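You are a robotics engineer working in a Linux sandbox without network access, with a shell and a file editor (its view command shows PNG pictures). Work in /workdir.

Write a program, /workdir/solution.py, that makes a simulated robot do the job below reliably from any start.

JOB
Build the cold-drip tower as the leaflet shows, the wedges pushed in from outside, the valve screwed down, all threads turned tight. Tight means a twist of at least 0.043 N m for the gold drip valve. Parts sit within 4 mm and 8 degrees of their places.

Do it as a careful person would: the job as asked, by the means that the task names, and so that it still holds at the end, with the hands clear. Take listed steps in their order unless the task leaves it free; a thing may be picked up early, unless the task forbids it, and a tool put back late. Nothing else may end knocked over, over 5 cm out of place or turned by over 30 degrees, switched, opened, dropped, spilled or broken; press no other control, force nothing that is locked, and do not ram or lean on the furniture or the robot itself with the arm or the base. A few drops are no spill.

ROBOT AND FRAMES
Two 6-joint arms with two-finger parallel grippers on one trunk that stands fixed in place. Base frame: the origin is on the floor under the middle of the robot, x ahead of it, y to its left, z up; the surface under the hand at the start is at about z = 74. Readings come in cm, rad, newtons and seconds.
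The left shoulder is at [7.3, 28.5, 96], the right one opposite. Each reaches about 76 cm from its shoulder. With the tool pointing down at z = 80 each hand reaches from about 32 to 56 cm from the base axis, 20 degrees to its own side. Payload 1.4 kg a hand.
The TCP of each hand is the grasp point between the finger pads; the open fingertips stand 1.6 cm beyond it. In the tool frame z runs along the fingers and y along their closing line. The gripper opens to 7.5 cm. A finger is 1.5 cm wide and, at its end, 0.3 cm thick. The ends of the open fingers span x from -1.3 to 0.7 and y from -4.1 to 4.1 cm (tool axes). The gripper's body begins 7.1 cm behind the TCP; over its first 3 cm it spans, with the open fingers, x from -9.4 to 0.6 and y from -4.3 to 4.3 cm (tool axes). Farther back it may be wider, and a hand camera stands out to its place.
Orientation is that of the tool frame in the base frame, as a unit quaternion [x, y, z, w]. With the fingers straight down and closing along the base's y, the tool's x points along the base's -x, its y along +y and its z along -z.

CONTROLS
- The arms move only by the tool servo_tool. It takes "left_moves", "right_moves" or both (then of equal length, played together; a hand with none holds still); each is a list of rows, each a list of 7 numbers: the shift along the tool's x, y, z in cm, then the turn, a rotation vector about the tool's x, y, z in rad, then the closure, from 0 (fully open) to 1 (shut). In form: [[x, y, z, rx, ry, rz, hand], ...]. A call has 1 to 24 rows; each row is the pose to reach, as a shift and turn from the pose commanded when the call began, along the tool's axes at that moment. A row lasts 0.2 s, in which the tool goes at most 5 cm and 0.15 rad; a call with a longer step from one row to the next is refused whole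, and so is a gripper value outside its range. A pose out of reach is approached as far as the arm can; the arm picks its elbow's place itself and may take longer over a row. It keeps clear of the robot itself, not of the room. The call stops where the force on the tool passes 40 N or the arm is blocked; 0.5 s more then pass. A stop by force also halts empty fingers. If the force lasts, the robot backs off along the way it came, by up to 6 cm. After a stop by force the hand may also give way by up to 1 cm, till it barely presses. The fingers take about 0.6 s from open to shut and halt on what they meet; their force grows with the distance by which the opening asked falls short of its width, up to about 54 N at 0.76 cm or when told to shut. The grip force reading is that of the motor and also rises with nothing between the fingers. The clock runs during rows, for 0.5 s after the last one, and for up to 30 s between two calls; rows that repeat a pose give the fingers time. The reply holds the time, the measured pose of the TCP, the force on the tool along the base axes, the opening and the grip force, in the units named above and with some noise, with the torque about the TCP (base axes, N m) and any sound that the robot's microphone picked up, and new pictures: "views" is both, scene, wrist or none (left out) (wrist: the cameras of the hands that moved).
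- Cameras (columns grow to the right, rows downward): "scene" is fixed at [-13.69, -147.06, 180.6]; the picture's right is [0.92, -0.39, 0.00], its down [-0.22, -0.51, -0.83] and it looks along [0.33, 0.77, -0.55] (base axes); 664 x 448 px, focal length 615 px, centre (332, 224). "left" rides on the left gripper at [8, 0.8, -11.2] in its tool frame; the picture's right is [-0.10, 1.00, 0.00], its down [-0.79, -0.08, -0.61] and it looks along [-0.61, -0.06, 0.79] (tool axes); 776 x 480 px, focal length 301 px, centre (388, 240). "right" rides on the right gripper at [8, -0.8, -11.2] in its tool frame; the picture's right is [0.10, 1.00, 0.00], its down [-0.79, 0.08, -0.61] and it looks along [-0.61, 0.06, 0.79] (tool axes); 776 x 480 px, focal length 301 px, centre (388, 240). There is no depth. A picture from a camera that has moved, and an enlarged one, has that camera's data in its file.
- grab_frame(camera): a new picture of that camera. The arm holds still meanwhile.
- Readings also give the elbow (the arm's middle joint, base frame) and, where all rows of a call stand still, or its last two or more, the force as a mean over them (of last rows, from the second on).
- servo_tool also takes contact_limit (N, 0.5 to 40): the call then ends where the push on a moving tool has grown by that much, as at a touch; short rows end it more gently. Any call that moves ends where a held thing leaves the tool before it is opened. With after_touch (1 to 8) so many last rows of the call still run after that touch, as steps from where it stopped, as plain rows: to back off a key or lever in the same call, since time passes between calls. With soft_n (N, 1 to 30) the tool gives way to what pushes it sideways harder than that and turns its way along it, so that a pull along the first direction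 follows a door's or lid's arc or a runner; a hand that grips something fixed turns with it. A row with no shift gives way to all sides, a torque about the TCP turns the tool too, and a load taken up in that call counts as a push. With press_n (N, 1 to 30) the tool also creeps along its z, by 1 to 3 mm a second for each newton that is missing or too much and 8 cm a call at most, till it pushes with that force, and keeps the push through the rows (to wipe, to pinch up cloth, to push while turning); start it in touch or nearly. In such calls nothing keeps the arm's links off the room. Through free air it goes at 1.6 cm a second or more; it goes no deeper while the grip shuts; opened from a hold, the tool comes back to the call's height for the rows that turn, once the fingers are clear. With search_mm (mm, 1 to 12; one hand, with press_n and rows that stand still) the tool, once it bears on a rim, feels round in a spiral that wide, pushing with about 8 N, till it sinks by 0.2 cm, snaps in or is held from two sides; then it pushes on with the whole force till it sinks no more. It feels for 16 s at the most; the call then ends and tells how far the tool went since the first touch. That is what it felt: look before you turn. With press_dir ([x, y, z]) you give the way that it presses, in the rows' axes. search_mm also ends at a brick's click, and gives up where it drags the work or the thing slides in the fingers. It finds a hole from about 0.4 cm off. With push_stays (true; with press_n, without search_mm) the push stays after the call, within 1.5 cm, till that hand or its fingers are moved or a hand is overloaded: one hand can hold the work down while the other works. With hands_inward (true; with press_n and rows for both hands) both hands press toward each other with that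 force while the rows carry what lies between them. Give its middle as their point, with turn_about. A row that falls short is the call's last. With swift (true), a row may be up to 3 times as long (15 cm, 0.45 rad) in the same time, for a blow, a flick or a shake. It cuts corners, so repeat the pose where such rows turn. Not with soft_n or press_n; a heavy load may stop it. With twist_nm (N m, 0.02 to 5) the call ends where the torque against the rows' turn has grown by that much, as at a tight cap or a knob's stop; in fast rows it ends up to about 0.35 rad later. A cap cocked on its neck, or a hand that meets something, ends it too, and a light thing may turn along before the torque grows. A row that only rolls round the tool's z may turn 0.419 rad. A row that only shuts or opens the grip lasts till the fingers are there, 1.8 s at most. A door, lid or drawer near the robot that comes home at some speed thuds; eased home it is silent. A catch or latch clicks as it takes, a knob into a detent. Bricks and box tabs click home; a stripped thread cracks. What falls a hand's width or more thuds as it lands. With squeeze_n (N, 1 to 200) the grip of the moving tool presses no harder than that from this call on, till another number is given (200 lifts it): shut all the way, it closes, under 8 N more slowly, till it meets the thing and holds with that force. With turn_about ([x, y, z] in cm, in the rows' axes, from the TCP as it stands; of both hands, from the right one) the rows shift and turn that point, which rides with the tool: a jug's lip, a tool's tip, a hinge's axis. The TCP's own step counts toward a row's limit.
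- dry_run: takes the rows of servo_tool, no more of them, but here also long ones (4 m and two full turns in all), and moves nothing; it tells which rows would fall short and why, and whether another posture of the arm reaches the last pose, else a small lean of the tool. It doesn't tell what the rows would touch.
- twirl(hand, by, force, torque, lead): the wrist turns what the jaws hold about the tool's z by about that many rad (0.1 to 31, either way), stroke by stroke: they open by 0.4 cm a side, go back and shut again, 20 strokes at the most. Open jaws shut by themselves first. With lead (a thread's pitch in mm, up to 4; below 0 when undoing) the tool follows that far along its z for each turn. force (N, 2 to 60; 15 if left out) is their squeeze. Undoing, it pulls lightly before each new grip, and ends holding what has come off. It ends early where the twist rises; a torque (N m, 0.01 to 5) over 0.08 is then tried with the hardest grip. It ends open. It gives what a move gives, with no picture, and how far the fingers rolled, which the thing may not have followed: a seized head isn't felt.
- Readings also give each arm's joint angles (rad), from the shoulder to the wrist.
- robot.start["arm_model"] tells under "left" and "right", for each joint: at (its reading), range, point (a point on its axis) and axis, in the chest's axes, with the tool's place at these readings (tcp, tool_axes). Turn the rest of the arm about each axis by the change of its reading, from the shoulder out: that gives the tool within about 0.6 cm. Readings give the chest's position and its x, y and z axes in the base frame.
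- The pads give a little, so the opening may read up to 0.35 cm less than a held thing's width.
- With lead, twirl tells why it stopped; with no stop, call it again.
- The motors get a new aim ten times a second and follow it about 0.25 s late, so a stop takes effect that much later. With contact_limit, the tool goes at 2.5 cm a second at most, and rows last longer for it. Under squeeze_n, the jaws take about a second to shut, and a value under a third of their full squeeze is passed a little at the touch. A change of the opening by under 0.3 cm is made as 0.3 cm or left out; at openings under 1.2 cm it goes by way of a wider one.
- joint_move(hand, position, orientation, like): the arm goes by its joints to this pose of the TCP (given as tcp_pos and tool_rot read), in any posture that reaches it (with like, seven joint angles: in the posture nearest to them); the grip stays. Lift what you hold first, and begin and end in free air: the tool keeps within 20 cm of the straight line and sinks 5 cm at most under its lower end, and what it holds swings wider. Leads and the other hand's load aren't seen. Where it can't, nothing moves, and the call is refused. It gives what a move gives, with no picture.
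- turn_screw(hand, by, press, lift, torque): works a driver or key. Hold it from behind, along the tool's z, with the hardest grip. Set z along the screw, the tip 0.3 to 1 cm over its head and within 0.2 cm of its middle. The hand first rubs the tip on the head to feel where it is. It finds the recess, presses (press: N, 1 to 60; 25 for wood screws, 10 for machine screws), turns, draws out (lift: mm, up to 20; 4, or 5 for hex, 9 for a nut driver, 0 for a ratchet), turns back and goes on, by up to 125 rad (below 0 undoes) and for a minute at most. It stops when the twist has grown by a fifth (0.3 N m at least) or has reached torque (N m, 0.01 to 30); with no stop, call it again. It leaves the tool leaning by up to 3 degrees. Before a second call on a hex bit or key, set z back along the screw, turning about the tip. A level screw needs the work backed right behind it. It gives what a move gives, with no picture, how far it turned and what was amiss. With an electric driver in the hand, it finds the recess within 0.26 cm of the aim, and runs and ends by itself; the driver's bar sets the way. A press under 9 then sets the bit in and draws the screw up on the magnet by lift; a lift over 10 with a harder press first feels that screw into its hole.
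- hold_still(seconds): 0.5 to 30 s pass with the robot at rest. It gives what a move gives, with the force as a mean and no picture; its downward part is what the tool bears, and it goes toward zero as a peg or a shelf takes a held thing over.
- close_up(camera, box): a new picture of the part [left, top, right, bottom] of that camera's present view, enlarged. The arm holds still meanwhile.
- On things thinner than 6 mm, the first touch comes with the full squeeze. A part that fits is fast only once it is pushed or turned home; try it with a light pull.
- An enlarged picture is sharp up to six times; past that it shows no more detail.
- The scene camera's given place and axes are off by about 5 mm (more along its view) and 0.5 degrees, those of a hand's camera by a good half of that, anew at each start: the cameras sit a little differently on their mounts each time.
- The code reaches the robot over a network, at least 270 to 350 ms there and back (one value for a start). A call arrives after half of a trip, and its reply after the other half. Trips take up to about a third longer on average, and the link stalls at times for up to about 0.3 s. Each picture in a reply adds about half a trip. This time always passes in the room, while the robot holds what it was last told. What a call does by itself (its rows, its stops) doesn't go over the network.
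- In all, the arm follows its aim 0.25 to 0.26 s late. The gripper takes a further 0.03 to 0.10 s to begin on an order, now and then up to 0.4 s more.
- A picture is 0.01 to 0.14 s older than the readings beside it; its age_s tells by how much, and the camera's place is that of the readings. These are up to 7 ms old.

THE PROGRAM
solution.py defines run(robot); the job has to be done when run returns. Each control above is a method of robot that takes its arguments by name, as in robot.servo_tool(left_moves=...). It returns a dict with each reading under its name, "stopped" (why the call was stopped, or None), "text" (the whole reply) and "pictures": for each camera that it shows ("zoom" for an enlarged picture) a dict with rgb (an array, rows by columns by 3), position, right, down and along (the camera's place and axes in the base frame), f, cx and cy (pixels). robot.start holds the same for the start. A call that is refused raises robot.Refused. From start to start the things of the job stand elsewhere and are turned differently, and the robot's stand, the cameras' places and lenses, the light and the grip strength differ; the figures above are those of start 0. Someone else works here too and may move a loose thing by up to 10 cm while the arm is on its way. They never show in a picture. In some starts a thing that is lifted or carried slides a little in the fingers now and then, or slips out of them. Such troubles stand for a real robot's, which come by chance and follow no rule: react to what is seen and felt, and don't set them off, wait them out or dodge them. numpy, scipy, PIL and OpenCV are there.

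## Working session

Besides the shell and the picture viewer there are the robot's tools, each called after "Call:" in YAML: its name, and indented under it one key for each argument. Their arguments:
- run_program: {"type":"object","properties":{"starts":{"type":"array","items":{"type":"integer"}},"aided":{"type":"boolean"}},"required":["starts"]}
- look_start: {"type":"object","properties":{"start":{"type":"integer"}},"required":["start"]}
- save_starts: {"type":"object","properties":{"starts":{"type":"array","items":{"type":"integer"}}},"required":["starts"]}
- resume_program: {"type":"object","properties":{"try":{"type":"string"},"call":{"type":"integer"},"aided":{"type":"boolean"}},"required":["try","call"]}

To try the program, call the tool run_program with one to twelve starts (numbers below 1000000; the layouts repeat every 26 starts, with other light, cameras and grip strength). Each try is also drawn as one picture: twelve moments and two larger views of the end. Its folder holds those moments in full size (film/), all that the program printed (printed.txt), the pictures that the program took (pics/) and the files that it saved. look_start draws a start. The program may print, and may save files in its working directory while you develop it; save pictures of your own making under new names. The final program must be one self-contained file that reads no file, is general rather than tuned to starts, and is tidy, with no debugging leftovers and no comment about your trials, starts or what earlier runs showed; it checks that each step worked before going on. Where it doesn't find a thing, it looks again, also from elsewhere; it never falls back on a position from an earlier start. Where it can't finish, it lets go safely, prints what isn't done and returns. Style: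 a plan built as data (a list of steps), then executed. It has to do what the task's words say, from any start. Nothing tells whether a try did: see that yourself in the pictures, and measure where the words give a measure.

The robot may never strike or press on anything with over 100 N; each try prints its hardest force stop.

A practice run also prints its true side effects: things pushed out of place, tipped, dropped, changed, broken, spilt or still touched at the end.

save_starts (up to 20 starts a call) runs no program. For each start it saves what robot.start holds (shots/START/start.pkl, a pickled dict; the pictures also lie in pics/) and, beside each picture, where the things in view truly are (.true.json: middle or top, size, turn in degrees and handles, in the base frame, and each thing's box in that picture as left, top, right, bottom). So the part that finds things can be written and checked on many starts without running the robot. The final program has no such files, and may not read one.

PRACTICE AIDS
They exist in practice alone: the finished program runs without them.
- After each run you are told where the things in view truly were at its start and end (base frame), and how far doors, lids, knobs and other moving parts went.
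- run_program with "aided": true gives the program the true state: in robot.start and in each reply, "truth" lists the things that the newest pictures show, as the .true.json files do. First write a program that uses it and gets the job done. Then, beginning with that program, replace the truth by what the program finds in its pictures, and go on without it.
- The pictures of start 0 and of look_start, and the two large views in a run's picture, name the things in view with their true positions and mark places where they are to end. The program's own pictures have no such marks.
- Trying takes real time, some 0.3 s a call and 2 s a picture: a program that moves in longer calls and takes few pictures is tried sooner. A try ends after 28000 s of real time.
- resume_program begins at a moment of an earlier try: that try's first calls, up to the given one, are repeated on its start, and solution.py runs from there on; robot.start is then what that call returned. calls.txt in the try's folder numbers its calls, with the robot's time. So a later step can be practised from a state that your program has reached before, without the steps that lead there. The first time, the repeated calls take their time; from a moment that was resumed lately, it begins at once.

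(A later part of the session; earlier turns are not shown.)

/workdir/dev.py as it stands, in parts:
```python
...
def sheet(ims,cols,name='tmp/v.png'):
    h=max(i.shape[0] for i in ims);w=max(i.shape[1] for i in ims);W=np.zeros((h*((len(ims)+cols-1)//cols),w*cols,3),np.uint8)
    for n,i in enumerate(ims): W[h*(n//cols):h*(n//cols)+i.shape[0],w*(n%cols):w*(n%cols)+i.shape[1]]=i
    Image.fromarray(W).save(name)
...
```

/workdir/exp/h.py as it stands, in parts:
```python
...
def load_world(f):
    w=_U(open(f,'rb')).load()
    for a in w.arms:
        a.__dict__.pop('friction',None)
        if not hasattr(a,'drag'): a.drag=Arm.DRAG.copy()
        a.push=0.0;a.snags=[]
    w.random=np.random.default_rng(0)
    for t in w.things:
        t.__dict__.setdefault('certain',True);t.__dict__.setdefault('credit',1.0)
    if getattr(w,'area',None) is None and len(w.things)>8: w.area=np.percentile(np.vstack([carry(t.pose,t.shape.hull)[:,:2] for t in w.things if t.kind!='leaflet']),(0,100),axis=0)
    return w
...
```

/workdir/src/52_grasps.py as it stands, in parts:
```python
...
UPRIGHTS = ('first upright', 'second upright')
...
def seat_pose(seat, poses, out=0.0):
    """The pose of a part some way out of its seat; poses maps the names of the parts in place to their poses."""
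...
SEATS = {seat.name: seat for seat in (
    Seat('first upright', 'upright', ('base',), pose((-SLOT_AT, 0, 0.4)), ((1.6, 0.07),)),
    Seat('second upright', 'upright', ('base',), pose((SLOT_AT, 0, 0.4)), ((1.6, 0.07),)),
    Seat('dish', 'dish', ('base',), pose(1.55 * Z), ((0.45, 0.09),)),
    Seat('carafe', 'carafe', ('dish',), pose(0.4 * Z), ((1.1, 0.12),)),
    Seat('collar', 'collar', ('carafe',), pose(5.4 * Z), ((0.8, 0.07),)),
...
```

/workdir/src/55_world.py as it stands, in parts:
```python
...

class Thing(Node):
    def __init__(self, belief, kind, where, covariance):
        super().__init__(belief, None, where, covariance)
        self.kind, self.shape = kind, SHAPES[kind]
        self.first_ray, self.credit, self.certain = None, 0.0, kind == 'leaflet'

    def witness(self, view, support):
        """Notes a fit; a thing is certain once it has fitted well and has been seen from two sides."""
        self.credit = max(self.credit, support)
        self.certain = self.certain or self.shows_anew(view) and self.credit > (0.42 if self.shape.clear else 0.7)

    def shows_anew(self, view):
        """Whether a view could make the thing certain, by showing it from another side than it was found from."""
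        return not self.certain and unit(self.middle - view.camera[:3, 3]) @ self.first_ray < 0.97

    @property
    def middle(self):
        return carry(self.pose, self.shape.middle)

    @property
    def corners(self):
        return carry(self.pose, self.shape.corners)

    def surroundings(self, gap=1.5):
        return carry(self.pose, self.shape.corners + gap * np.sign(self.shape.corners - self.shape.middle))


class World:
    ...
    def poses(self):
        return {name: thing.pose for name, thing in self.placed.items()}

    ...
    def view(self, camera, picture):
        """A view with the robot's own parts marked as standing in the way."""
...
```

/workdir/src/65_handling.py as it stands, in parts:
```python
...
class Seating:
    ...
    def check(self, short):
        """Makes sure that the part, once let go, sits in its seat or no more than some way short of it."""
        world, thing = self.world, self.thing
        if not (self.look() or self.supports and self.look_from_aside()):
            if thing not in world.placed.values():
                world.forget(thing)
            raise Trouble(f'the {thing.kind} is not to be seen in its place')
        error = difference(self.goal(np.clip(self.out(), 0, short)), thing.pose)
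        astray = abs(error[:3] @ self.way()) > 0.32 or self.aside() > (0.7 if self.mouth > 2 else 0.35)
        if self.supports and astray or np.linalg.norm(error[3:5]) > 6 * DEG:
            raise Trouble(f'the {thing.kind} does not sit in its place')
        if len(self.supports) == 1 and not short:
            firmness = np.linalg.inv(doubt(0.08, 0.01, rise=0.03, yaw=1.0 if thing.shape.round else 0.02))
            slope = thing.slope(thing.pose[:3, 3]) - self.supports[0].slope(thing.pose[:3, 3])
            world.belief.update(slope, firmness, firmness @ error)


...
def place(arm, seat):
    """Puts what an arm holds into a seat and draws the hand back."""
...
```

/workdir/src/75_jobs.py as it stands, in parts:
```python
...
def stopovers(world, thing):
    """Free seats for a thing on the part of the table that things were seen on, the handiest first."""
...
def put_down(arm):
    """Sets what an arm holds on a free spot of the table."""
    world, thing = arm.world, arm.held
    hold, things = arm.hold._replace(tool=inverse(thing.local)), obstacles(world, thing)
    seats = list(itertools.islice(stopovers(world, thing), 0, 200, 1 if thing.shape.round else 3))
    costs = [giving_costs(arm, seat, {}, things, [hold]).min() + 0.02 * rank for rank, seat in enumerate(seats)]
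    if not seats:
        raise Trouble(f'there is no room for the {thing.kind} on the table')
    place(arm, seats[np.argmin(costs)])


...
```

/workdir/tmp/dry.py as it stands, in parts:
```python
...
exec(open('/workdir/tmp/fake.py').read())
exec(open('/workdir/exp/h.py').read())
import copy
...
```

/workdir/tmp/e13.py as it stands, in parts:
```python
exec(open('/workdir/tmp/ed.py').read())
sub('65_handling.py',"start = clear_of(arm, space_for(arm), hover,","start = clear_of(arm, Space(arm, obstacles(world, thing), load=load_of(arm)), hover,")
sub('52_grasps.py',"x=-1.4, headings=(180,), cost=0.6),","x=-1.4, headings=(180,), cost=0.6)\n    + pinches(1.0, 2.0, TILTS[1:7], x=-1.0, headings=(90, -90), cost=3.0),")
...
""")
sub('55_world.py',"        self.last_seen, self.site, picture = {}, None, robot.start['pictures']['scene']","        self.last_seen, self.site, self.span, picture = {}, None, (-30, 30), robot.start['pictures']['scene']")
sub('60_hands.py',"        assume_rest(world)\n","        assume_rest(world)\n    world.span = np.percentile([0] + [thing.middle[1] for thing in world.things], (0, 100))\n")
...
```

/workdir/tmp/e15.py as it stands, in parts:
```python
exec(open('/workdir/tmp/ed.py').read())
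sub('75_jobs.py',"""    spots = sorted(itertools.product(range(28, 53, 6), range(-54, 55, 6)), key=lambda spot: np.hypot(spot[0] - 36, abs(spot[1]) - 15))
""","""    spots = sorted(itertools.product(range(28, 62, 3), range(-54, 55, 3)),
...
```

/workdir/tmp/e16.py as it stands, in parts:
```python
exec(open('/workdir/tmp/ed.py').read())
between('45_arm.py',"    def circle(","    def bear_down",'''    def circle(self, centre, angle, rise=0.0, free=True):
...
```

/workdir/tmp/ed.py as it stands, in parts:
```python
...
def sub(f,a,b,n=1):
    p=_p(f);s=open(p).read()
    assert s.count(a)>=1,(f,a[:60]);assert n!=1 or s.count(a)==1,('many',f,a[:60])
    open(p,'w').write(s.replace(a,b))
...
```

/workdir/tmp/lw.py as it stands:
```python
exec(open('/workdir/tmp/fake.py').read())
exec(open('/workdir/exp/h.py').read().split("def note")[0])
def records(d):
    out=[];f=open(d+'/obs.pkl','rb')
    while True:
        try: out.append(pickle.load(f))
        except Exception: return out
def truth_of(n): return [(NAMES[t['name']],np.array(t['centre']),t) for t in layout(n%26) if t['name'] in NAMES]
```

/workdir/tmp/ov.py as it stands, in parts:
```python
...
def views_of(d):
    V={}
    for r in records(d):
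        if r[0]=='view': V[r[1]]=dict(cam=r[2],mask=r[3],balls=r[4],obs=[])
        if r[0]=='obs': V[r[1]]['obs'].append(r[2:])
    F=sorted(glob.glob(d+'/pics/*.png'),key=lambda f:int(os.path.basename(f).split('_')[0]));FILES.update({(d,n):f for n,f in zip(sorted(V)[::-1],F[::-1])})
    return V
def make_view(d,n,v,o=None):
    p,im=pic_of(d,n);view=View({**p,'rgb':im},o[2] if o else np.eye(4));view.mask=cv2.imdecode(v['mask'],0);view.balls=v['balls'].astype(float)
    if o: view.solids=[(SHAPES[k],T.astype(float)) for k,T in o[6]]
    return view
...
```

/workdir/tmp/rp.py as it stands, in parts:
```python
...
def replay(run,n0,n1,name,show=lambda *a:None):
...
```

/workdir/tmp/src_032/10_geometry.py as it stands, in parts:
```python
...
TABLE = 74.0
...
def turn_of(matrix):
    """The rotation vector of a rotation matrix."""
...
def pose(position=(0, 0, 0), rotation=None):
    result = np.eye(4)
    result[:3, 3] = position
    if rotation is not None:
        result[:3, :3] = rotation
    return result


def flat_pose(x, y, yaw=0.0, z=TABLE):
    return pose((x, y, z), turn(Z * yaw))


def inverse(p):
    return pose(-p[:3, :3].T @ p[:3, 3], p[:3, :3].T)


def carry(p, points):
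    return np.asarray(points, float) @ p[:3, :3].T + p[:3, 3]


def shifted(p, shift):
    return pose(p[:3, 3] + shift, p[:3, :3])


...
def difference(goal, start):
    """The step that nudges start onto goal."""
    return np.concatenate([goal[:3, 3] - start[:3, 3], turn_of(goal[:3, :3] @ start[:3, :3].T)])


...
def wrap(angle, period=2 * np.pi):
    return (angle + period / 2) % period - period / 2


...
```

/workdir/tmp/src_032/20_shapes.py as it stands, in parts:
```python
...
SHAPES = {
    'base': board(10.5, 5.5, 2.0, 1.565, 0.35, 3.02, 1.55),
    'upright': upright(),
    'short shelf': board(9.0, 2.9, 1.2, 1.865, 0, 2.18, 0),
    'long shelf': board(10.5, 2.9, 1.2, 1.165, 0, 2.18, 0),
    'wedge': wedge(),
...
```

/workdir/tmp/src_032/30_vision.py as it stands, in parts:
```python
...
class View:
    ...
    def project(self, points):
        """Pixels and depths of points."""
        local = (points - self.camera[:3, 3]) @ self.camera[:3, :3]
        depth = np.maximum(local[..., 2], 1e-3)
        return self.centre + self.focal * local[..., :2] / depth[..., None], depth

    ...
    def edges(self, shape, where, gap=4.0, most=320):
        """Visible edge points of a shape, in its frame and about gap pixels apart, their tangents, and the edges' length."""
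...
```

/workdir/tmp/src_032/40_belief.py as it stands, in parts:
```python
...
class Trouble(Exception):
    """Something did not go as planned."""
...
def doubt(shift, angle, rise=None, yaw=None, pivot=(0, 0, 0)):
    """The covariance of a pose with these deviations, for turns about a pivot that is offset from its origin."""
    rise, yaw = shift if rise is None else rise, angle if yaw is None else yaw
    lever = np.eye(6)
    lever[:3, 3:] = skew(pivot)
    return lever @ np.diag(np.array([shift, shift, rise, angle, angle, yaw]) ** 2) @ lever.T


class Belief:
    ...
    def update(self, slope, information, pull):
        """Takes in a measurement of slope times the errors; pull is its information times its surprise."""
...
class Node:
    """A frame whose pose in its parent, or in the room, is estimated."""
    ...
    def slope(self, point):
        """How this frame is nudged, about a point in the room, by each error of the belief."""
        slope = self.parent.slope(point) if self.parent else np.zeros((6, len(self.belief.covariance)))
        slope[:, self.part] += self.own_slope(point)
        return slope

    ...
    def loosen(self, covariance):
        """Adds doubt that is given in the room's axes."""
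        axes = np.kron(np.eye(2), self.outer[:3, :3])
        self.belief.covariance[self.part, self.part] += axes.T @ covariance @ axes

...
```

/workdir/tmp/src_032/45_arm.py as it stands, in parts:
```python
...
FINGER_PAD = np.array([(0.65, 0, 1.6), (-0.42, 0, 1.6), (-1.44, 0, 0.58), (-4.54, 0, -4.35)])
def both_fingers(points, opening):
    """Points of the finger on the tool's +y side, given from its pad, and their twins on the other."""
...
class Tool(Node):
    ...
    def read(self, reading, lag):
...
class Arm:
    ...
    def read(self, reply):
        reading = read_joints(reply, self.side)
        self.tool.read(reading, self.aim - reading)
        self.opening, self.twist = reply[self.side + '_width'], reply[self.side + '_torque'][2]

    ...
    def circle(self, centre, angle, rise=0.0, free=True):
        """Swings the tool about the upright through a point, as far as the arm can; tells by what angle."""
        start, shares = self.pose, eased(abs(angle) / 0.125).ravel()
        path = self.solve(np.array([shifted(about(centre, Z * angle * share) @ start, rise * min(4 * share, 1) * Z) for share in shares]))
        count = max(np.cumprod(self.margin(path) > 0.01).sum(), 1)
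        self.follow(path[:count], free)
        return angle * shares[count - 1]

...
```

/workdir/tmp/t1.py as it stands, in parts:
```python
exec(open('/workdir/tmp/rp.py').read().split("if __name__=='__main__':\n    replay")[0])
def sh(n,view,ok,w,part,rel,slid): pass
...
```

View /workdir/tmp/v.png

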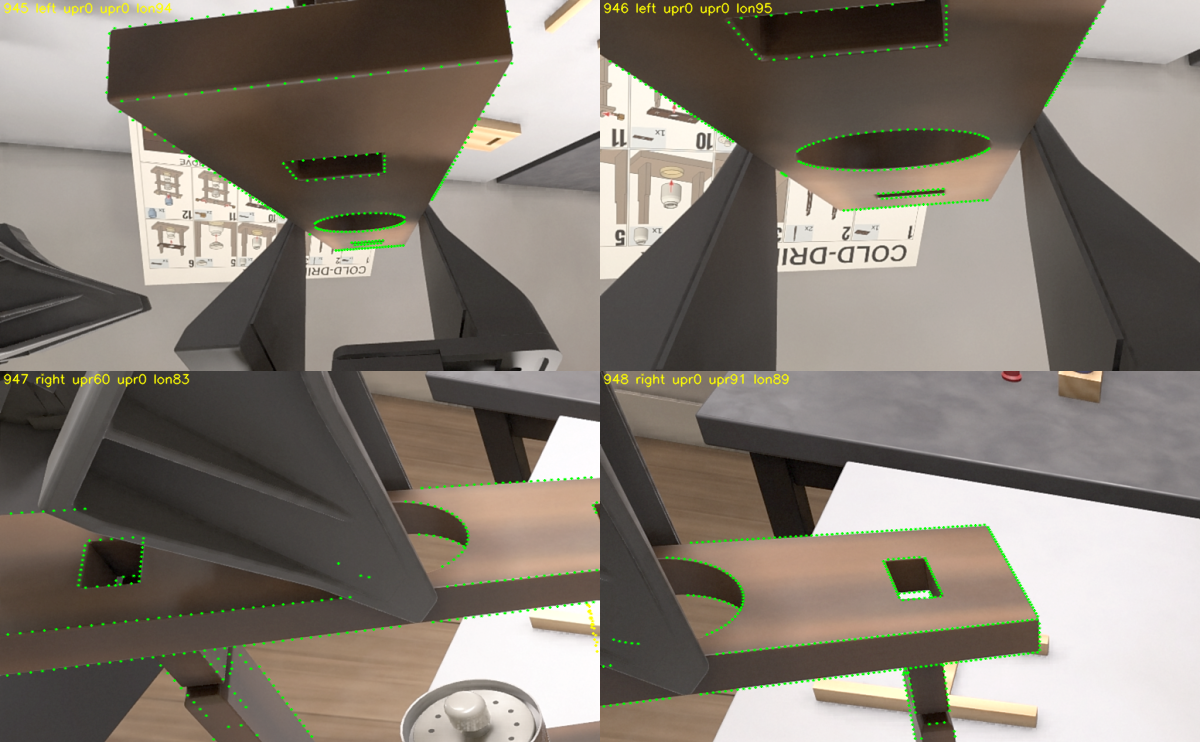

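```bash
cd /workdir && python3 - <<'E'
exec(open('/workdir/tmp/ov.py').read().split("if __name__")[0])
d='/workdir/runs/033_start8';V=views_of(d)
w=load_world(sorted(glob.glob(d+'/w_*spreader*'))[0]);B=w.placed['base'].pose
for n in sorted(V):
    if n>360 and n<915:
        s=[]
        for o in V[n]['obs']:
            if o[0]=='upright' and o[1] is not None:
                T=inverse(B)@o[4][0]
                if T[0,3]<0: s.append('%s %d%% len %.0f top %s'%(o[1],o[4][2]*100,o[4][3],carry(T,23.5*Z).round(2)))
        if s and (n%4==0 or n>700 or n<570): print(n,V[n]['cam'],s[-1])
E
python3 tmp/ov.py 033_start8 886 888 891 892 897 902
```

```text
392 right True 88% len 42 top [-7.47  0.34 23.86]
395 left True 74% len 34 top [-7.16  0.21 23.83]
432 right True 66% len 31 top [-7.27  0.36 23.76]
436 left True 78% len 20 top [-7.14  0.23 23.9 ]
485 right True 86% len 41 top [-7.27  0.2  23.95]
488 left True 90% len 21 top [-7.14  0.2  23.91]
550 left True 93% len 20 top [-7.08  0.19 23.88]
565 left True 87% len 24 top [-7.05  0.16 23.89]
566 left True 73% len 17 top [-7.09  0.16 23.88]
576 left True 71% len 16 top [-7.17  0.15 23.9 ]
588 right True 88% len 10 top [-7.55  0.16 23.84]
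596 left True 82% len 15 top [-7.39  0.12 23.78]
608 right True 79% len 22 top [-7.62  0.07 23.57]
612 left True 86% len 8 top [-7.48  0.1  23.62]
616 left True 83% len 15 top [-7.44  0.14 23.51]
628 right True 75% len 22 top [-7.45  0.18 23.54]
632 left True 89% len 8 top [-7.33  0.17 23.63]
636 left True 90% len 14 top [-7.3   0.07 23.62]
648 right True 79% len 22 top [-7.42  0.13 23.57]
652 left True 62% len 7 top [-7.32  0.14 23.62]
656 left True 92% len 15 top [-7.13  0.15 23.63]
668 right True 75% len 20 top [-7.28  0.14 23.59]
672 left True 56% len 11 top [-7.17  0.14 23.64]
676 left True 71% len 22 top [-7.07  0.15 23.67]
688 right True 84% len 41 top [-7.17  0.11 23.66]
692 left True 100% len 9 top [-6.59  0.06 23.64]
700 right True 84% len 47 top [-7.76  0.13 23.64]
722 right True 82% len 34 top [-7.85  0.17 23.64]
782 right True 69% len 20 top [-6.97 -0.   23.47]
786 left True 90% len 62 top [-7.16 -0.04 23.66]
840 right True 81% len 32 top [-6.93 -0.08 23.49]
843 left True 91% len 40 top [-7.14 -0.08 23.62]
889 right True 82% len 61 top [-7.21 -0.06 23.61]
892 right True 69% len 23 top [-7.14 -0.08 23.52]
897 right True 62% len 20 top [-7.25 -0.3  23.42]
902 right True 59% len 13 top [-7.24 -0.51 23.25]
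907 right True 54% len 13 top [-7.19 -0.62 23.18]
912 right True 57% len 13 top [-7.11 -0.66 23.19]
```

View /workdir/tmp/v.png

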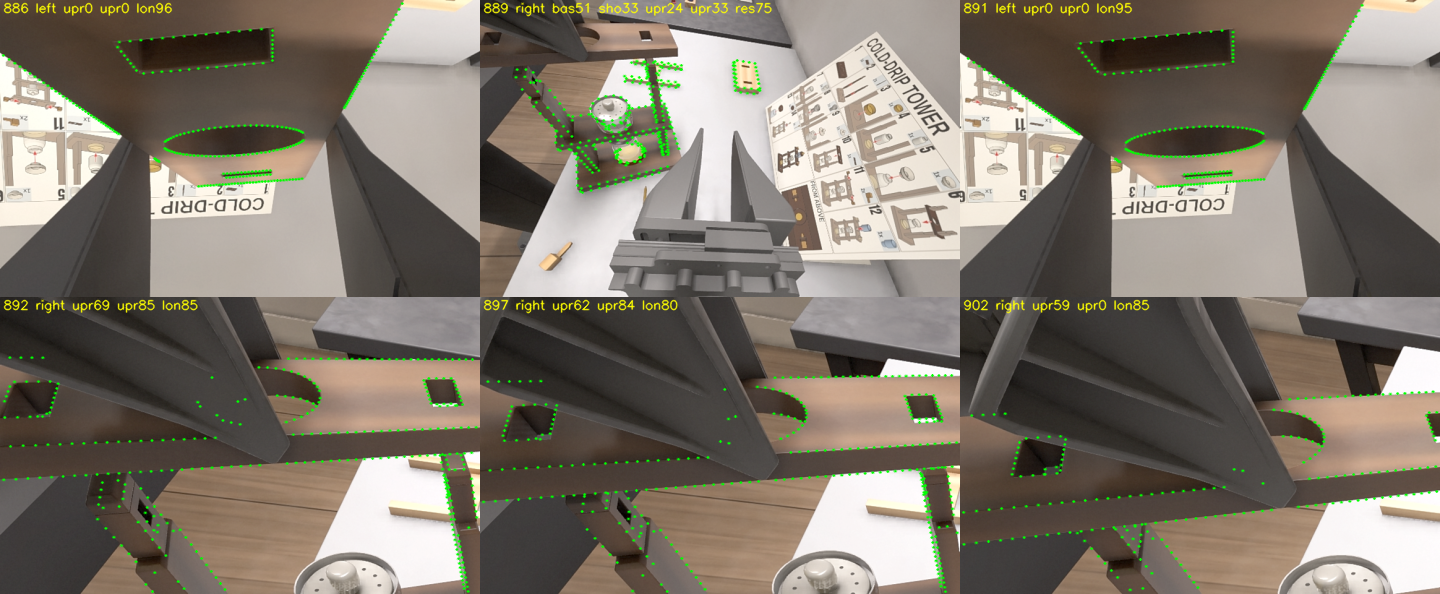

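```bash
cd /workdir && python3 - <<'E'
exec(open('/workdir/tmp/ov.py').read().split("if __name__")[0])
d='/workdir/runs/033_start8';V=views_of(d);ims=[]
w=load_world(sorted(glob.glob(d+'/w_*spreader*'))[0]);B=w.placed['base'].pose
for n in (892,897,902):
    o=[o for o in V[n]['obs'] if o[0]=='upright' and (inverse(B)@o[4][0])[0,3]<0][-1];v=make_view(d,n,V[n],o);S=SHAPES['upright']
    c=v.project(carry(o[3],20*Z))[0];h=90;s=500/2/h;M=np.array([[s,0,-(c[0]-h)*s],[0,s,-(c[1]-h)*s]])
    im=cv2.warpAffine((np.clip(v.rgb/170,0,1)**.7*255).astype(np.uint8),M,(500,500),flags=cv2.INTER_CUBIC)
    for T,col in((o[3],(255,0,0)),(o[4][0],(0,255,0))):
        for u in v.project(carry(T,v.edges(S,T,gap=3)[0]))[0]: cv2.circle(im,tuple(((u-c+h)*s*16).astype(int).tolist()),14,col,-1,cv2.LINE_AA,4)
    ims.append(im);print(n,np.sqrt(np.diag(o[5])).round(3))
sheet(ims,3)
E
sed -n 128,166p src/20_shapes.py; sed -n 1,93p src/40_belief.py
```

```text
892 [0.192 0.192 0.131 0.012 0.012 0.013]
897 [0.214 0.194 0.143 0.012 0.013 0.013]
902 [0.261 0.245 0.17  0.014 0.015 0.014]

def board(x, y, height, slot, slot_floor, hole, hole_floor):
    """A board with two slots and a round hole; floors at zero let them go right through."""
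    inner, outer = SLOT_AT - SLOT_HALF, SLOT_AT + SLOT_HALF
    boxes = [((-x, x), (max(slot, hole), y), (0, height)), ((-x, x), (-y, -max(slot, hole)), (0, height))]
    lines = box_lines(-x, x, y, 0, height)
    for side in (-1, 1):
        boxes += [box(*sorted((side * hole, side * inner)), y, 0, height), box(*sorted((side * outer, side * x)), y, 0, height)]
        boxes += [((side * SLOT_AT - 1, side * SLOT_AT + 1), sorted((s * slot, s * y)), (0, height)) for s in (-1, 1)]
        lines += frame_lines(side * inner, side * outer, slot, height) + frame_lines(side * inner, side * outer, slot, slot_floor)
    if hole_floor:
        boxes += [box(-x, x, y, 0, slot_floor), box(-hole, hole, y, 0, hole_floor)]
    wall = min(hole * 1.42, y)
    profile = [(hole, hole_floor), (wall, hole_floor), (wall, height), (hole, height)]
    return Shape(boxes, profile, lines, [(hole, height), (hole, hole_floor)])


def upright():
    t, chamfer = 0.6, 0.2
    stages = [(1.5, 0.0, 1.6), (2.5, 1.6, LOWER_SHOULDER), (1.8, LOWER_SHOULDER, UPPER_SHOULDER), (1.1, UPPER_SHOULDER, 23.8)]
    lines = post_lines(-t, t, 1.5, chamfer, 1.6) + frame_lines(-t + chamfer, t - chamfer, 1.5 - chamfer, 0)
    lines += post_lines(-t, t, 2.5, 1.6, LOWER_SHOULDER) + frame_lines(-t, t, 2.5, 1.6)
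    lines += post_lines(-t, t, 1.8, LOWER_SHOULDER, UPPER_SHOULDER - chamfer) + post_lines(-t, t, 1.1, UPPER_SHOULDER, 23.8 - chamfer)
    lines += frame_lines(-t + chamfer, t - chamfer, 1.1 - chamfer, 23.8)
    for side in (-1, 1):
        lines += [((-t, side * 2.5, LOWER_SHOULDER), (t, side * 2.5, LOWER_SHOULDER))]
        lines += [((x, side * 1.8, LOWER_SHOULDER), (x, side * 2.5, LOWER_SHOULDER)) for x in (-t, t)]
        lines += [((chamfer - t, side * (1.8 - chamfer), UPPER_SHOULDER), (t - chamfer, side * (1.8 - chamfer), UPPER_SHOULDER))]
        lines += loop([(side * t, y, z) for y, z in ((-0.44, 21.88), (0.44, 21.88), (0.44, 22.76), (-0.44, 22.76))])
    boxes = [box(-t, t, y, z0, z1 - chamfer * (z1 > 20)) for y, z0, z1 in stages]
    boxes[0] = box(-t, t, 1.5, chamfer, 1.6)
    return Shape(boxes + [box(chamfer - t, t - chamfer, 1.1 - chamfer, 0, 23.8)], lines=lines)


def wedge():
    head, pin, half, high, tip = 2.0, 2.4, 0.34, 0.7, 0.14
    plan = [(0, -half), (pin - 0.64, -half), (pin, -tip), (pin, tip), (pin - 0.64, half), (0, half)]
    lines = box_lines(0.04 - head, -0.02, 0.76, 0.04, 1.77) + [((pin, y, 0), (pin, y, high)) for y in (-tip, tip)]
    for z in (0, high):


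# ---------------------------------------------------------------- what is known, and how well

class Trouble(Exception):
    """Something did not go as planned."""


class Blocked(Trouble):
    """An arm has no clear way, and has not moved."""


class Awkward(Trouble):
    """A part has to be put down and taken anew."""


def doubt(shift, angle, rise=None, yaw=None, pivot=(0, 0, 0)):
    """The covariance of a pose with these deviations, for turns about a pivot that is offset from its origin."""
    rise, yaw = shift if rise is None else rise, angle if yaw is None else yaw
    lever = np.eye(6)
    lever[:3, 3:] = skew(pivot)
    return lever @ np.diag(np.array([shift, shift, rise, angle, angle, yaw]) ** 2) @ lever.T


class Belief:
    """A Kalman filter over the errors of all nodes; each node owns a slice of the covariance."""

    def __init__(self):
        self.covariance, self.nodes = np.zeros((0, 0)), []

    def add(self, node, covariance):
        part = slice(len(self.covariance), len(self.covariance) + len(covariance))
        self.covariance = np.pad(self.covariance, (0, len(covariance)))
        self.covariance[part, part] = covariance
        self.nodes.append(node)
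        return part

    def replace(self, part, slope, noise):
        """The errors of one part become slope times all errors, plus noise."""
        rows = slope @ self.covariance
        self.covariance[part], self.covariance[:, part] = rows, rows.T
        self.covariance[part, part] = rows @ slope.T + noise

    def update(self, slope, information, pull):
        """Takes in a measurement of slope times the errors; pull is its information times its surprise."""
        shared = self.covariance @ slope.T
        gain = shared @ np.linalg.inv(np.eye(len(pull)) + information @ slope @ shared)
        step = gain @ pull
        self.covariance -= gain @ information @ shared.T
        self.covariance = (self.covariance + self.covariance.T) / 2 + np.diag((0.04 * step) ** 2)
        for node in self.nodes:
            node.correct(step[node.part])


class Node:
    """A frame whose pose in its parent, or in the room, is estimated."""

    def __init__(self, belief, parent, local, covariance):
        self.belief, self.parent, self.local = belief, parent, local
        self.part = belief.add(self, covariance)

    @property
    def outer(self):
        return self.parent.pose if self.parent else np.eye(4)

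    @property
    def pose(self):
        return self.outer @ self.local

    def own_slope(self, point):
        slope = np.kron(np.eye(2), self.outer[:3, :3])
        slope[:3, 3:] = skew(self.pose[:3, 3] - point) @ slope[3:, 3:]
        return slope

    def slope(self, point):
        """How this frame is nudged, about a point in the room, by each error of the belief."""
        slope = self.parent.slope(point) if self.parent else np.zeros((6, len(self.belief.covariance)))
        slope[:, self.part] += self.own_slope(point)
        return slope

    def doubt_from(self, other, point):
        """The covariance of this frame's pose as seen from another, about a point."""
        slope = self.slope(point) - other.slope(point)
        return slope @ self.belief.covariance @ slope.T

    def correct(self, step):
        self.local = nudged(self.local, step)

    def loosen(self, covariance):
        """Adds doubt that is given in the room's axes."""
        axes = np.kron(np.eye(2), self.outer[:3, :3])
        self.belief.covariance[self.part, self.part] += axes.T @ covariance @ axes
```

View /workdir/tmp/v.png

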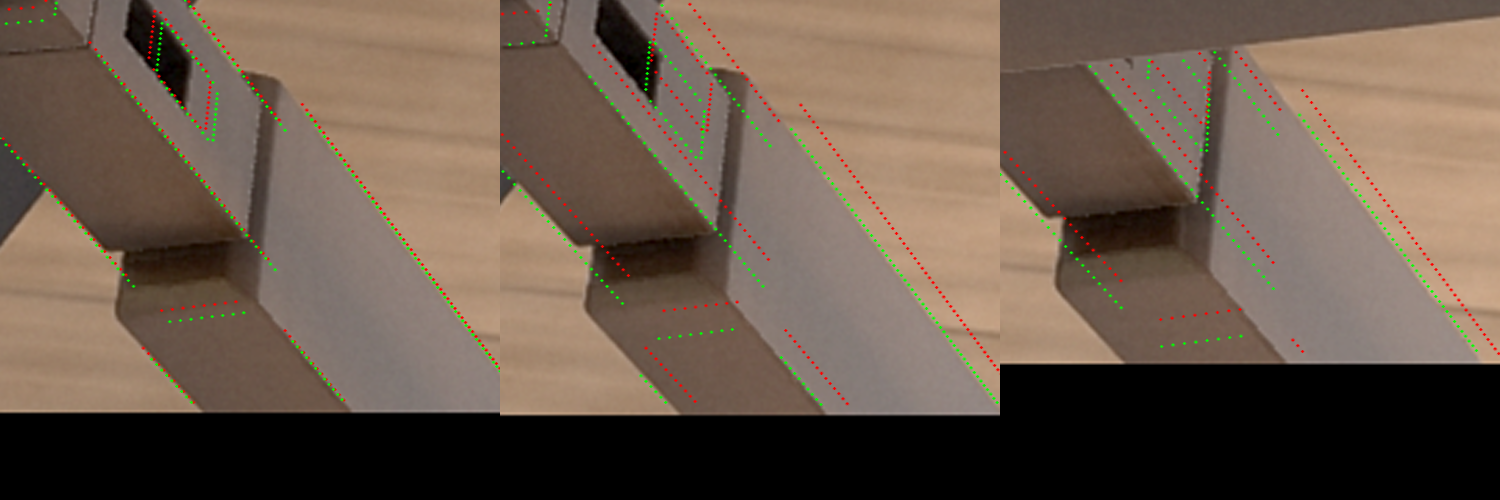

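```bash
cd /workdir && cat src/50_planning.py; sed -n 46,168p src/52_grasps.py
```

```text
# ---------------------------------------------------------------- keeping clear

TRUNK = Shape([((-25, 15.5), (-43, 43), (70, 87.5)), ((-25, 7), (-7, 7), (70, 170))], lines=box_lines(-25, 15.5, 43, 70, 170))
SHOULDER_ROOM, TRUNK_GUARD, CRUISING_HEIGHT = 8.5, 1.2, 9.0
JOINT_LEVERS = np.array([45, 45, 45, 30, 22, 16])


class Space:
    """The room as one arm meets it, with a given opening and load; things maps each obstacle to its pose."""

    def __init__(self, arm, things, opening=None, load=None, other=None):
        self.arm, self.opening, self.load = arm, opening, load
        self.solids = [(thing.shape, inverse(where)) for thing, where in things.items()]
        self.other = other.balls(other.joints, load=load_of(other)) if other else None

    def clearance(self, joints, enough=3.0, wary=False):
        """The least distance to anything for each row of joint angles, told up to enough.

        A wary count makes less of the distances of what is not steered by sight: all but the fingertips and the load."""
        centres, radii = self.arm.balls(joints, self.opening, self.load)
        gaps = np.minimum(centres[..., 2] - TABLE - radii, enough)
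        hand = slice(len(radii) - sum(map(len, LINK_BALLS.values())))
        own = np.linalg.norm(centres[:, hand, :2] - self.arm.tool.outer[:2, 3], axis=2) - SHOULDER_ROOM - radii[hand]
        gaps[:, hand] = np.minimum(gaps[:, hand], np.minimum(own, self.from_guard(joints, centres[:, hand]) - radii[hand]))
        low, high = centres.min((0, 1)), centres.max((0, 1))
        for shape, back in self.solids + [(TRUNK, np.eye(4))]:
            middle = back[:3, :3].T @ (shape.middle - back[:3, 3])
            if np.linalg.norm(middle - np.clip(middle, low, high)) > shape.radius + enough + 4:
                continue
            local = centres @ back[:3, :3].T + back[:3, 3]
            near = np.maximum(shape.low - local, local - shape.high).max(2) < enough + radii
            gaps[near] = np.minimum(gaps[near], shape.distance(local[near]) - np.broadcast_to(radii, near.shape)[near])
        if self.other:
            for centre, radius in zip(*coarse(self.other[0][0], self.other[1])):
                gaps = np.minimum(gaps, np.linalg.norm(centres - centre, axis=2) - radii - radius - 1.5)
        return (gaps * np.where(wary & (radii > 0.45), 0.6, 1.0)).min(1)

    def from_guard(self, joints, points):
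        """How far rows of points of the hand are from the zone about the trunk that the robot, going by its readings, keeps out of."""
        arm, result, near = self.arm, np.full(points.shape[:2], np.inf), (points[..., 0] < 25) & (points[..., 2] < 97)
        rows = near.any(1)
        if rows.any():
            joints = np.reshape(joints, (-1, 6))[rows]
            as_read = arm.nominal_shoulder @ chain(arm.tool.readings_for(joints))[:, 6] @ np.linalg.inv(arm.tool.outer @ chain(joints)[:, 6])
            points = points[rows] @ as_read[:, :3, :3].swapaxes(1, 2) + as_read[:, None, :3, 3]
            result[near] = TRUNK.distance(points[near[rows]]) - TRUNK_GUARD
        return result

    def height(self, joints):
        """How far the lowest point is above the table, for each row of joint angles."""
        centres, radii = self.arm.balls(joints, self.opening, self.load)
        return (centres[..., 2] - radii).min(1) - TABLE

    def passable(self, a, b, clear):
        """Whether all postures on the straight way between two are clear."""
        path = np.linspace(a, b, 3 + int(np.abs(b - a) @ JOINT_LEVERS / 2.0))
        return clear(path[::4]) and clear(path)

    def route(self, goal, widening):
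        """Postures to pass on a way to the goal that keeps clear of what is known, and above what may not be.

        The room that it keeps grows, from what there is at its ends, at the rate of widening."""
        start = self.arm.joints
        ends = np.array([start, goal])
        room, height = self.clearance(ends) - 0.15, self.height(ends) - 0.3

        def clear(path):
            away = np.linalg.norm((path[:, None] - ends) * JOINT_LEVERS, axis=2)
            return ((self.height(path) >= np.minimum((height + 0.2 * np.maximum(away - 8, 0)).min(1), CRUISING_HEIGHT)).all()
                    and (self.clearance(path) >= np.minimum((room + widening * np.maximum(away - 3, 0)).min(1), 2.2)).all())

        if self.passable(start, goal, clear):
            return [goal]
        random, trees = self.arm.world.random, [[(start, None)], [(goal, None)]]
        for attempt in range(450):
            if attempt == 40:
                for tree in trees:
                    tree += self.escapes(tree[0], clear)
            grown, other = trees[attempt % 2], trees[1 - attempt % 2]
            share, wildness = random.uniform() ** 2, 0.1 + attempt % 150 / 200
            near = grown[random.integers(len(grown)) * (attempt > 40)][0]
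            via = near + share * (other[0][0] - near) + wildness * random.normal(size=6) * (1, 1, 1, 1, 0.5, 1)
            via += random.uniform() * np.array([0, -0.7, 0.5, 0, 0, 0])
            if self.arm.margin(via[None])[0] < 0.02 or not clear(via[None]):
                continue
            links = [min(tree, key=lambda node: np.abs(node[0] - via).sum()) for tree in (grown, other)]
            if not self.passable(links[0][0], via, clear):
                continue
            grown.append((via, links[0]))
            if self.passable(via, links[1][0], clear):
                way = branch(grown[-1])[::-1] + branch(links[1])
                return self.shortened(way[::-1] if attempt % 2 else way, clear)
        raise Blocked(f'there is no clear way for the {self.arm.side} arm')

    def escapes(self, root, clear):
        """Nodes of the postures that straight moves of the tool lead to from a root's posture."""
        nodes, tool = [], self.arm.tool.outer @ chain(root[0])[0, 6]
        for direction in [Z, -tool[:3, 2], *level_ways(tool), *unit(np.array(level_ways(tool)) + Z)]:
            node = root
            for via in self.arm.solve(np.array([shifted(tool, distance * direction) for distance in (3, 6, 10, 15, 20)])):
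                if self.arm.margin(via[None])[0] < 0.02 or not self.passable(node[0], via, clear):
                    break
                node = (via, node)
                nodes.append(node)
        return nodes

    def shortened(self, way, clear):
        result = [0]
        while result[-1] < len(way) - 1:
            result.append(next(i for i in range(len(way) - 1, result[-1], -1)
                               if i == result[-1] + 1 or self.passable(way[result[-1]], way[i], clear)))
        return [way[i] for i in result[1:]]


def level_ways(tool):
    """Level directions, square and oblique to the fingers' closing line."""
    return [turn(Z * angle) @ unit(tool[:3, 1] * (1, 1, 0)) for angle in np.arange(8) * np.pi / 4]


def branch(node):
    return [node[0]] + (branch(node[1]) if node[1] else [])


def coarse(centres, radii):
    """Fewer, larger balls that cover the given ones."""
    result, left = [], np.ones(len(radii), bool)
    while left.any():
        i = np.flatnonzero(left)[radii[left].argmax()]
        reach = np.linalg.norm(centres - centres[i], axis=1) + radii
        covered = left & (reach <= max(radii[i], 3.0) + 0.5)
        result.append((centres[i], reach[covered].max()))
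        left &= ~covered
    return map(np.array, zip(*result))


def load_of(arm):
    """Points of what an arm holds, in its tool's frame."""
    return carry(arm.held.local, arm.held.shape.hull) if arm.held else None
    'valve': [pinch(KNOB * Z, 0, tilt, 2.6) for tilt in (60, 72, 84, 96, 108, 120, 130, -45, -60, -75, -90)],
}
CLAMPS = pinches(0.95, 3.2, TILTS[1:] + (60,), x=-0.4, headings=(90, -90))
SQUEEZES = {'base': 60, 'upright': 35, 'short shelf': 45, 'long shelf': 45}

UPRIGHTS = ('first upright', 'second upright')
Seat = namedtuple('Seat', 'name kind on local gates way short', defaults=(Z, 0.0))
Seat.__doc__ = """A part's place: its pose in the frames of the parts it sits on, and the way out of it.  Each gate is a
distance along that way where the fit gets narrower, with the error that may be left there; short is where it is let go."""


def seat_pose(seat, poses, out=0.0):
    """The pose of a part some way out of its seat; poses maps the names of the parts in place to their poses."""
    local = seat.local @ pose(out * seat.way)
    if seat.on == UPRIGHTS:
        a, b = (carry(poses[name], local[:3, 3]) for name in UPRIGHTS)
        return pose((a + b) / 2, turn(Z * np.arctan2(b[1] - a[1], b[0] - a[0])))
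    if len(seat.on) == 2:
        shelf, post = (poses[name] for name in seat.on)
        local = shifted(local, carry(inverse(shelf) @ post, (UPPER_SHOULDER + 1.6) * Z) * (1, 1, 0))
    return poses[seat.on[0]] @ local if seat.on else local


def on_table(kind, x, y, yaw):
    where = resting(kind, x, y, yaw)
    where[2, 3] = TABLE if kind != 'valve' else where[2, 3]
    return Seat('the table', kind, (), where, ((0.3, 0.4),), where[2, :3])


def turns_of(kind):
    """The turns about its own axis that leave a part as it was."""
    count = 24 if SHAPES[kind].round else KINDS[kind].turns
    return np.array([flat_pose(0, 0, 2 * np.pi * i / count, 0) for i in range(count)])


def opening_for(grasp, letting_go=False):
    return min(grasp.width + (0.8 if letting_go else grasp.spare), FULL_OPENING)


def backed(tools, distance):
    return tools @ pose(-distance * Z)


def strain_of(arm, tools, room, margin):
    """What tool poses cost for little room about the hand, little margin in the joints, and likeness to poses that went wrong."""
    snags = sum(np.exp(-(((tools - snag)[..., :3, :] * (2, 2, 2, 0.15)) ** 2).sum((-1, -2))) for snag in arm.snags)
    return 6 * np.exp(-np.maximum(room, -1) / 0.35) + 4 * np.exp(-np.maximum(margin, -0.2) / 0.06) + 3 * snags


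def grasp_costs(arm, kind, grasps, stations, things, letting_go=False):
    """What each grasp and turn costs for a part that passes some poses and is taken or left at the first of them.

    things maps obstacles to their poses."""
    tools = np.array(stations) @ (turns_of(kind) @ np.array([grasp.tool for grasp in grasps])[:, None])[:, :, None]
    joints = arm.solve(np.concatenate([tools, backed(tools[:, :, :1], STANDOFF / 2), backed(tools[:, :, :1], STANDOFF)], 2))
    margin, room = arm.margin(joints).min(2), np.full(tools.shape[:2], -1.0)
    for i, grasp in enumerate(grasps):
        possible = margin[i] > -0.05
        if possible.any():
            space = Space(arm, things, opening_for(grasp, letting_go))
            room[i, possible] = space.clearance(joints[i, possible], 2.5, wary=True).reshape(possible.sum(), -1).min(1)
    return strain_of(arm, tools[:, :, 0], room, margin) + [[grasp.cost / 2] for grasp in grasps]


def taking_costs(arm, thing, where, things):
    return grasp_costs(arm, thing.kind, GRASPS[thing.kind], [where, shifted(where, 3 * Z)], things)


def giving_costs(arm, seat, poses, things, grasps=None):
    stations = [seat_pose(seat, poses, out) for out in np.linspace(seat.short, seat.gates[0][0] + 0.5, 3)]
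    stations.append(shifted(stations[-1], HOVER * Z))
    return grasp_costs(arm, seat.kind, grasps or GRASPS[seat.kind], stations, things, letting_go=True)


def clamping_costs(arm, wedge, things):
    return grasp_costs(arm, 'wedge', CLAMPS, [wedge], things)[:, 0]


def best_stroke(arms, valve, things):
    """The cost, the arm, the grasp and the angle of the best way to turn the knob of a valve at a pose."""
    options, step = [], 10
    for arm, tilt in itertools.product(arms, (10, 20, 30, 40, 50, 60)):
        grasps = pinches(7.45, 2.6, [tilt], headings=range(0, -480, -step))
        tools = valve @ np.array([grasp.tool for grasp in grasps])
        joints = arm.solve(np.array([tools, pose(0.8 * Z) @ tools, backed(tools, 3.0)]))
        margin = arm.margin(joints).min(0)
        fine = margin > 0.1
        if fine.any():
            fine[fine] = Space(arm, things, KNOB_OPENING).clearance(joints[0, fine]) > 1.5
        for first in range(360 // step):
            span = max(np.cumprod(fine[first:first + 13]).sum() - 1, 0) * step
            options.append((240 / (span + 10) + tilt / 60 - min(margin[first], 0.4), arm, grasps[first], span * DEG))
    return min(options, key=lambda option: option[0])


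Move = namedtuple('Move', 'cost arm grasp turn')
TOO_COSTLY = 7.0


def best_move(arms, kind, taking, giving):
    """The best arm, grasp and turn to take a part with, from each arm's costs at the two ends."""
    totals = np.array([a.min(1) + b.min(1) for a, b in zip(taking, giving)])
    side, grasp = np.unravel_index(totals.argmin(), totals.shape)
    return Move(totals.min(), arms[side], GRASPS[kind][grasp], turns_of(kind)[taking[side][grasp].argmin()])


SEATS = {seat.name: seat for seat in (
    Seat('first upright', 'upright', ('base',), pose((-SLOT_AT, 0, 0.4)), ((1.6, 0.07),)),
    Seat('second upright', 'upright', ('base',), pose((SLOT_AT, 0, 0.4)), ((1.6, 0.07),)),
    Seat('dish', 'dish', ('base',), pose(1.55 * Z), ((0.45, 0.09),)),
    Seat('carafe', 'carafe', ('dish',), pose(0.4 * Z), ((1.1, 0.12),)),
    Seat('collar', 'collar', ('carafe',), pose(5.4 * Z), ((0.8, 0.07),)),
    Seat('short shelf', 'short shelf', UPRIGHTS, pose(LOWER_SHOULDER * Z), ((12.6, 0.09), (9.5, 0.1))),
    Seat('brewing glass', 'brewing glass', ('short shelf',), pose(-1.4 * Z), ((2.6, 0.15),)),
    Seat('basket', 'basket', ('brewing glass',), pose(1.46 * Z), ((3.84, 0.25), (1.04, 0.12))),
    Seat('spreader', 'spreader', ('basket',), pose(4.05 * Z), ((0.65, 0.12),)),
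    Seat('long shelf', 'long shelf', UPRIGHTS, pose(UPPER_SHOULDER * Z), ((3.1, 0.09),)),
    Seat('first wedge', 'wedge', ('long shelf', 'first upright'), flat_pose(-0.6, 0, 0, 1.28), ((2.4, 0.07),), -X, 1.0),
    Seat('second wedge', 'wedge', ('long shelf', 'second upright'), flat_pose(0.6, 0, np.pi, 1.28), ((2.4, 0.07),), -X, 1.0),
    Seat('blue glass', 'blue glass', ('long shelf',), pose(-1.4 * Z), ((2.6, 0.15),)),
    Seat('lid', 'lid', ('blue glass',), pose(6.78 * Z), ((0.72, 0.06),)),
    Seat('valve', 'valve', ('lid',), pose(-5.18 * Z), ((6.95, 0.1),), Z, 0.25),
)}
```

```bash
cd /workdir && python3 - <<'E'
exec(open('/workdir/tmp/ed.py').read())
sub('55_world.py','''class Thing(Node):
    def __init__(self, belief, kind, where, covariance):
        super().__init__(belief, None, where, covariance)
        self.kind, self.shape = kind, SHAPES[kind]
''','''class Thing(Node):
    SLOT_PLAY = np.diag([1.0, 1.5, 0.2, 0.25, 1.3, 1.0]) ** 2

    def __init__(self, belief, kind, where, covariance):
        super().__init__(belief, None, where, covariance)
        self.kind, self.shape, self.slotted = kind, SHAPES[kind], False
''')
sub('55_world.py','''    def witness(self''','''    def loosen(self, covariance):
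        """Adds doubt; an upright that stands in its slot can do little else than lean along the tower."""
        axes = np.kron(np.eye(2), self.pose[:3, :3])
        super().loosen(covariance[4, 4] * axes @ self.SLOT_PLAY @ axes.T if self.slotted else covariance)

    def witness(self''')
sub('65_handling.py','''            firmness = np.linalg.inv(doubt(0.08, 0.01, rise=0.03, yaw=1.0 if thing.shape.round else 0.02))
''','''            thing.slotted = thing.kind == 'upright'
            firmness = np.linalg.inv(doubt(0.08, 0.01, rise=0.02, yaw=1.0 if thing.shape.round else 0.02))
''')
sub('75_jobs.py','''        raise Trouble(f'there is no room for the {thing.kind} on the table')
    place(arm, seats[np.argmin(costs)])''','''        raise Trouble(f'there is no room for the {thing.kind} on the table')
    place(arm, seats[np.argmin(costs)])''')
sub('75_jobs.py','''    seats = list(itertools.islice(stopovers(world, thing), 0, 200, 1 if thing.shape.round else 3))
''','''    seats = list(itertools.islice(stopovers(world, thing), 0, 200, 1 if thing.shape.round else 3))
    tips = [carry(seat.local @ hold.tool, both_fingers(FINGER_PAD, arm.opening))[:, 2].min() for seat in seats]
    seats = [seat._replace(local=shifted(seat.local, max(TABLE + 0.2 - tip, 0) * Z)) for seat, tip in zip(seats, tips)]
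''')
sub('exp/h.py',"t.__dict__.setdefault('credit',1.0)","t.__dict__.setdefault('credit',1.0);t.__dict__.setdefault('slotted',t.kind=='upright' and t in w.placed.values())")
E
cat tmp/rp.py
```

```text
"""rp.py: passive replay of a recorded step with the present vision code.  replay(run, n0, n1, seat name)"""
exec(open('/workdir/tmp/ov.py').read().split("if __name__")[0])
np.set_printoptions(suppress=True,linewidth=200)
_R={}
def replay(run,n0,n1,name,show=lambda *a:None):
    d=glob.glob('/workdir/runs/*'+run)[0]
    if d not in _R: _R.clear();views_of(d);_R[d]=records(d)
    w=load_world(glob.glob(d+'/w_%04d_*'%n0)[0]);seat=next(s for s in SEATS if s.name==name) if not isinstance(SEATS,dict) else SEATS[name]
    cams={'left':w.left.camera,'right':w.right.camera,'scene':w.scene};held=None;part=None;done=set();sup=[w.placed[k] for k in seat.on]
    for r in _R[d]:
        if r[1]<=n0 or r[0]=='truth': continue
        if r[1]>n1: break
        if r[0]=='call':
            for a,aim in zip(w.arms,r[5]): a.aim=aim;a.read(r[4])
            if r[3].get('squeeze_n'):
                arm=min(w.arms,key=lambda a:a.opening);part=min(w.all(seat.kind),key=lambda t:t.shape.distance(carry(inverse(t.pose),arm.pose[None,:3,3])).min())
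                part.attach(arm.tool);g=inverse(part.local)
                if not part.shape.round and seat.kind!='carafe' and abs(part.local[1,3])<0.5: part.local=shifted(part.local,-part.local[1,3]*Y)
                part.loosen(doubt(0.1,0.02,pivot=arm.pose[:3,3]-part.pose[:3,3]));arm.held=held=part;w0=arm.opening;L0=part.local
            elif held and arm.opening>w0+0.5:
                arm.held=held=None;part.attach(w.placed['base']);part.loosen(doubt(0.12,0.02))
        if r[0]=='view':
            p,im=pic_of(d,r[1]);view=w.view(cams[r[2]],{**p,'rgb':im});view.n=r[1]
            if held and r[2]==arm.side:
                may_have_slid(arm)
                for s in sup: s.loosen(doubt(0.015,0.0015))
        if r[0]=='obs':
            C=w.all(r[2])
            if not C: continue
            t=min(C,key=lambda t:np.linalg.norm(t.middle-carry(r[5],t.shape.middle)))
            if (r[1],id(t)) in done: continue
            done.add((r[1],id(t)));ok=w.follow(view,t,(1,3,7) if t.kind==seat.kind else (1,3) if t in sup else (1,))
            if t is part:
                G=[seat_pose(seat,w.poses(),0)];rel=inverse(G[0])@t.pose
                show(r[1],view,ok,w,part,rel,inverse(L0)@part.local if held else None)
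    return w
_f=World.fit
def _fit(w,*a,**k):
    r=_f(w,*a,**k);w.last=r[0];return r
World.fit=_fit
def show(n,view,ok,w,part,rel,slid):
    b=inverse(w.placed['base'].pose)@part.pose
    print(n,view.source.name[0],ok,'%d'%(100*w.last.support),(b[:3,3]).round(2),(b[:2,2]*1e3).round(),'%.0f'%(((yaw_of(b)+np.pi/2)%np.pi-np.pi/2)*1e3),'' if slid is None else (turn_of(slid[:3,:3])*1e3).round())
if __name__=='__main__':
    replay(sys.argv[1],int(sys.argv[2]),int(sys.argv[3]),sys.argv[4],show)
```

```bash
cd /workdir && ls runs/033_start8 | grep w_ ; cat > tmp/rp8.py <<'E'
exec(open('/workdir/tmp/rp.py').read().split("if __name__")[0])
_lw=load_world
def load_world(f):
    w=_lw(f)
    for k in UPRIGHTS:
        u=w.placed[k]
        if os.environ.get('FREE'): u.slotted=False;continue
        B=w.placed['base'];e=difference(seat_pose(SEATS[k],w.poses()),u.pose);
        if np.linalg.norm(wrap(e[5]))>2: e=difference(seat_pose(SEATS[k],w.poses())@flat_pose(0,0,np.pi,0),u.pose)
        ax=np.kron(np.eye(2),B.pose[:3,:3]);F=np.linalg.inv(ax@np.diag([.08,.05,.01,.003,1,1])**2@ax.T);Node.loosen(u,doubt(.1,.005))
        w.belief.update(u.slope(u.pose[:3,3])-B.slope(u.pose[:3,3]),F,F@e)
    return w
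def show(n,view,ok,w,part,rel,slid):
    B=inverse(w.placed['base'].pose)
    if view.source.name=='right' and n%2: print(n,'%d'%(100*w.last.support),[carry(B@w.placed[k].pose,23.5*Z).round(2) for k in UPRIGHTS],rel[:3,3].round(2),(turn_of(rel[:3,:3])*1e3).round())
replay('033_start8',int(sys.argv[1]),int(sys.argv[2]),sys.argv[3],show)
E
python3 tmp/rp8.py 863 1000 "long shelf" | tail -26 & python3 tmp/rp8.py 513 701 "short shelf" > tmp/o2.txt; wait; tail -32 tmp/o2.txt | awk 'NR%2'
```

```text
w_0162_look-over-the-table_192.7.pkl
w_0163_draw-in-what-is-out-of-reach_194.2.pkl
w_0164_choose-the-site_225.6.pkl
w_0278_set-the-base_414.6.pkl
w_0321_first-upright_485.1.pkl
w_0367_second-upright_554.4.pkl
w_0416_dish_643.2.pkl
w_0459_carafe_716.3.pkl
w_0513_collar_814.0.pkl
w_0702_short-shelf_1061.6.pkl
w_0756_brewing-glass_1151.6.pkl
w_0820_basket_1248.1.pkl
w_0863_spreader_1323.0.pkl
w_1579_long-shelf_2067.2.pkl
w_1580_clear-the-left-hand_2076.0.pkl
w_1583_clear-the-right-hand_2085.2.pklTraceback (most recent call last):
Traceback (most recent call last):
  File "/workdir/tmp/rp8.py", line 1, in <module>
    exec(open('/workdir/tmp/rp.py').read().split("if __name__")[0])
    ~~~~^^^^^^^^^^^^^^^^^^^^^^^^^^^^^^^^^^^^^^^^^^^^^^^^^^^^^^^^^^^
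  File "<string>", line 2
    exec(open('/workdir/tmp/ov.py').read().split("
                                                 ^
SyntaxError: unterminated string literal (detected at line 2)
  File "/workdir/tmp/rp8.py", line 1, in <module>
    exec(open('/workdir/tmp/rp.py').read().split("if __name__")[0])
    ~~~~^^^^^^^^^^^^^^^^^^^^^^^^^^^^^^^^^^^^^^^^^^^^^^^^^^^^^^^^^^^
  File "<string>", line 2
    exec(open('/workdir/tmp/ov.py').read().split("
                                                 ^
SyntaxError: unterminated string literal (detected at line 2)
```

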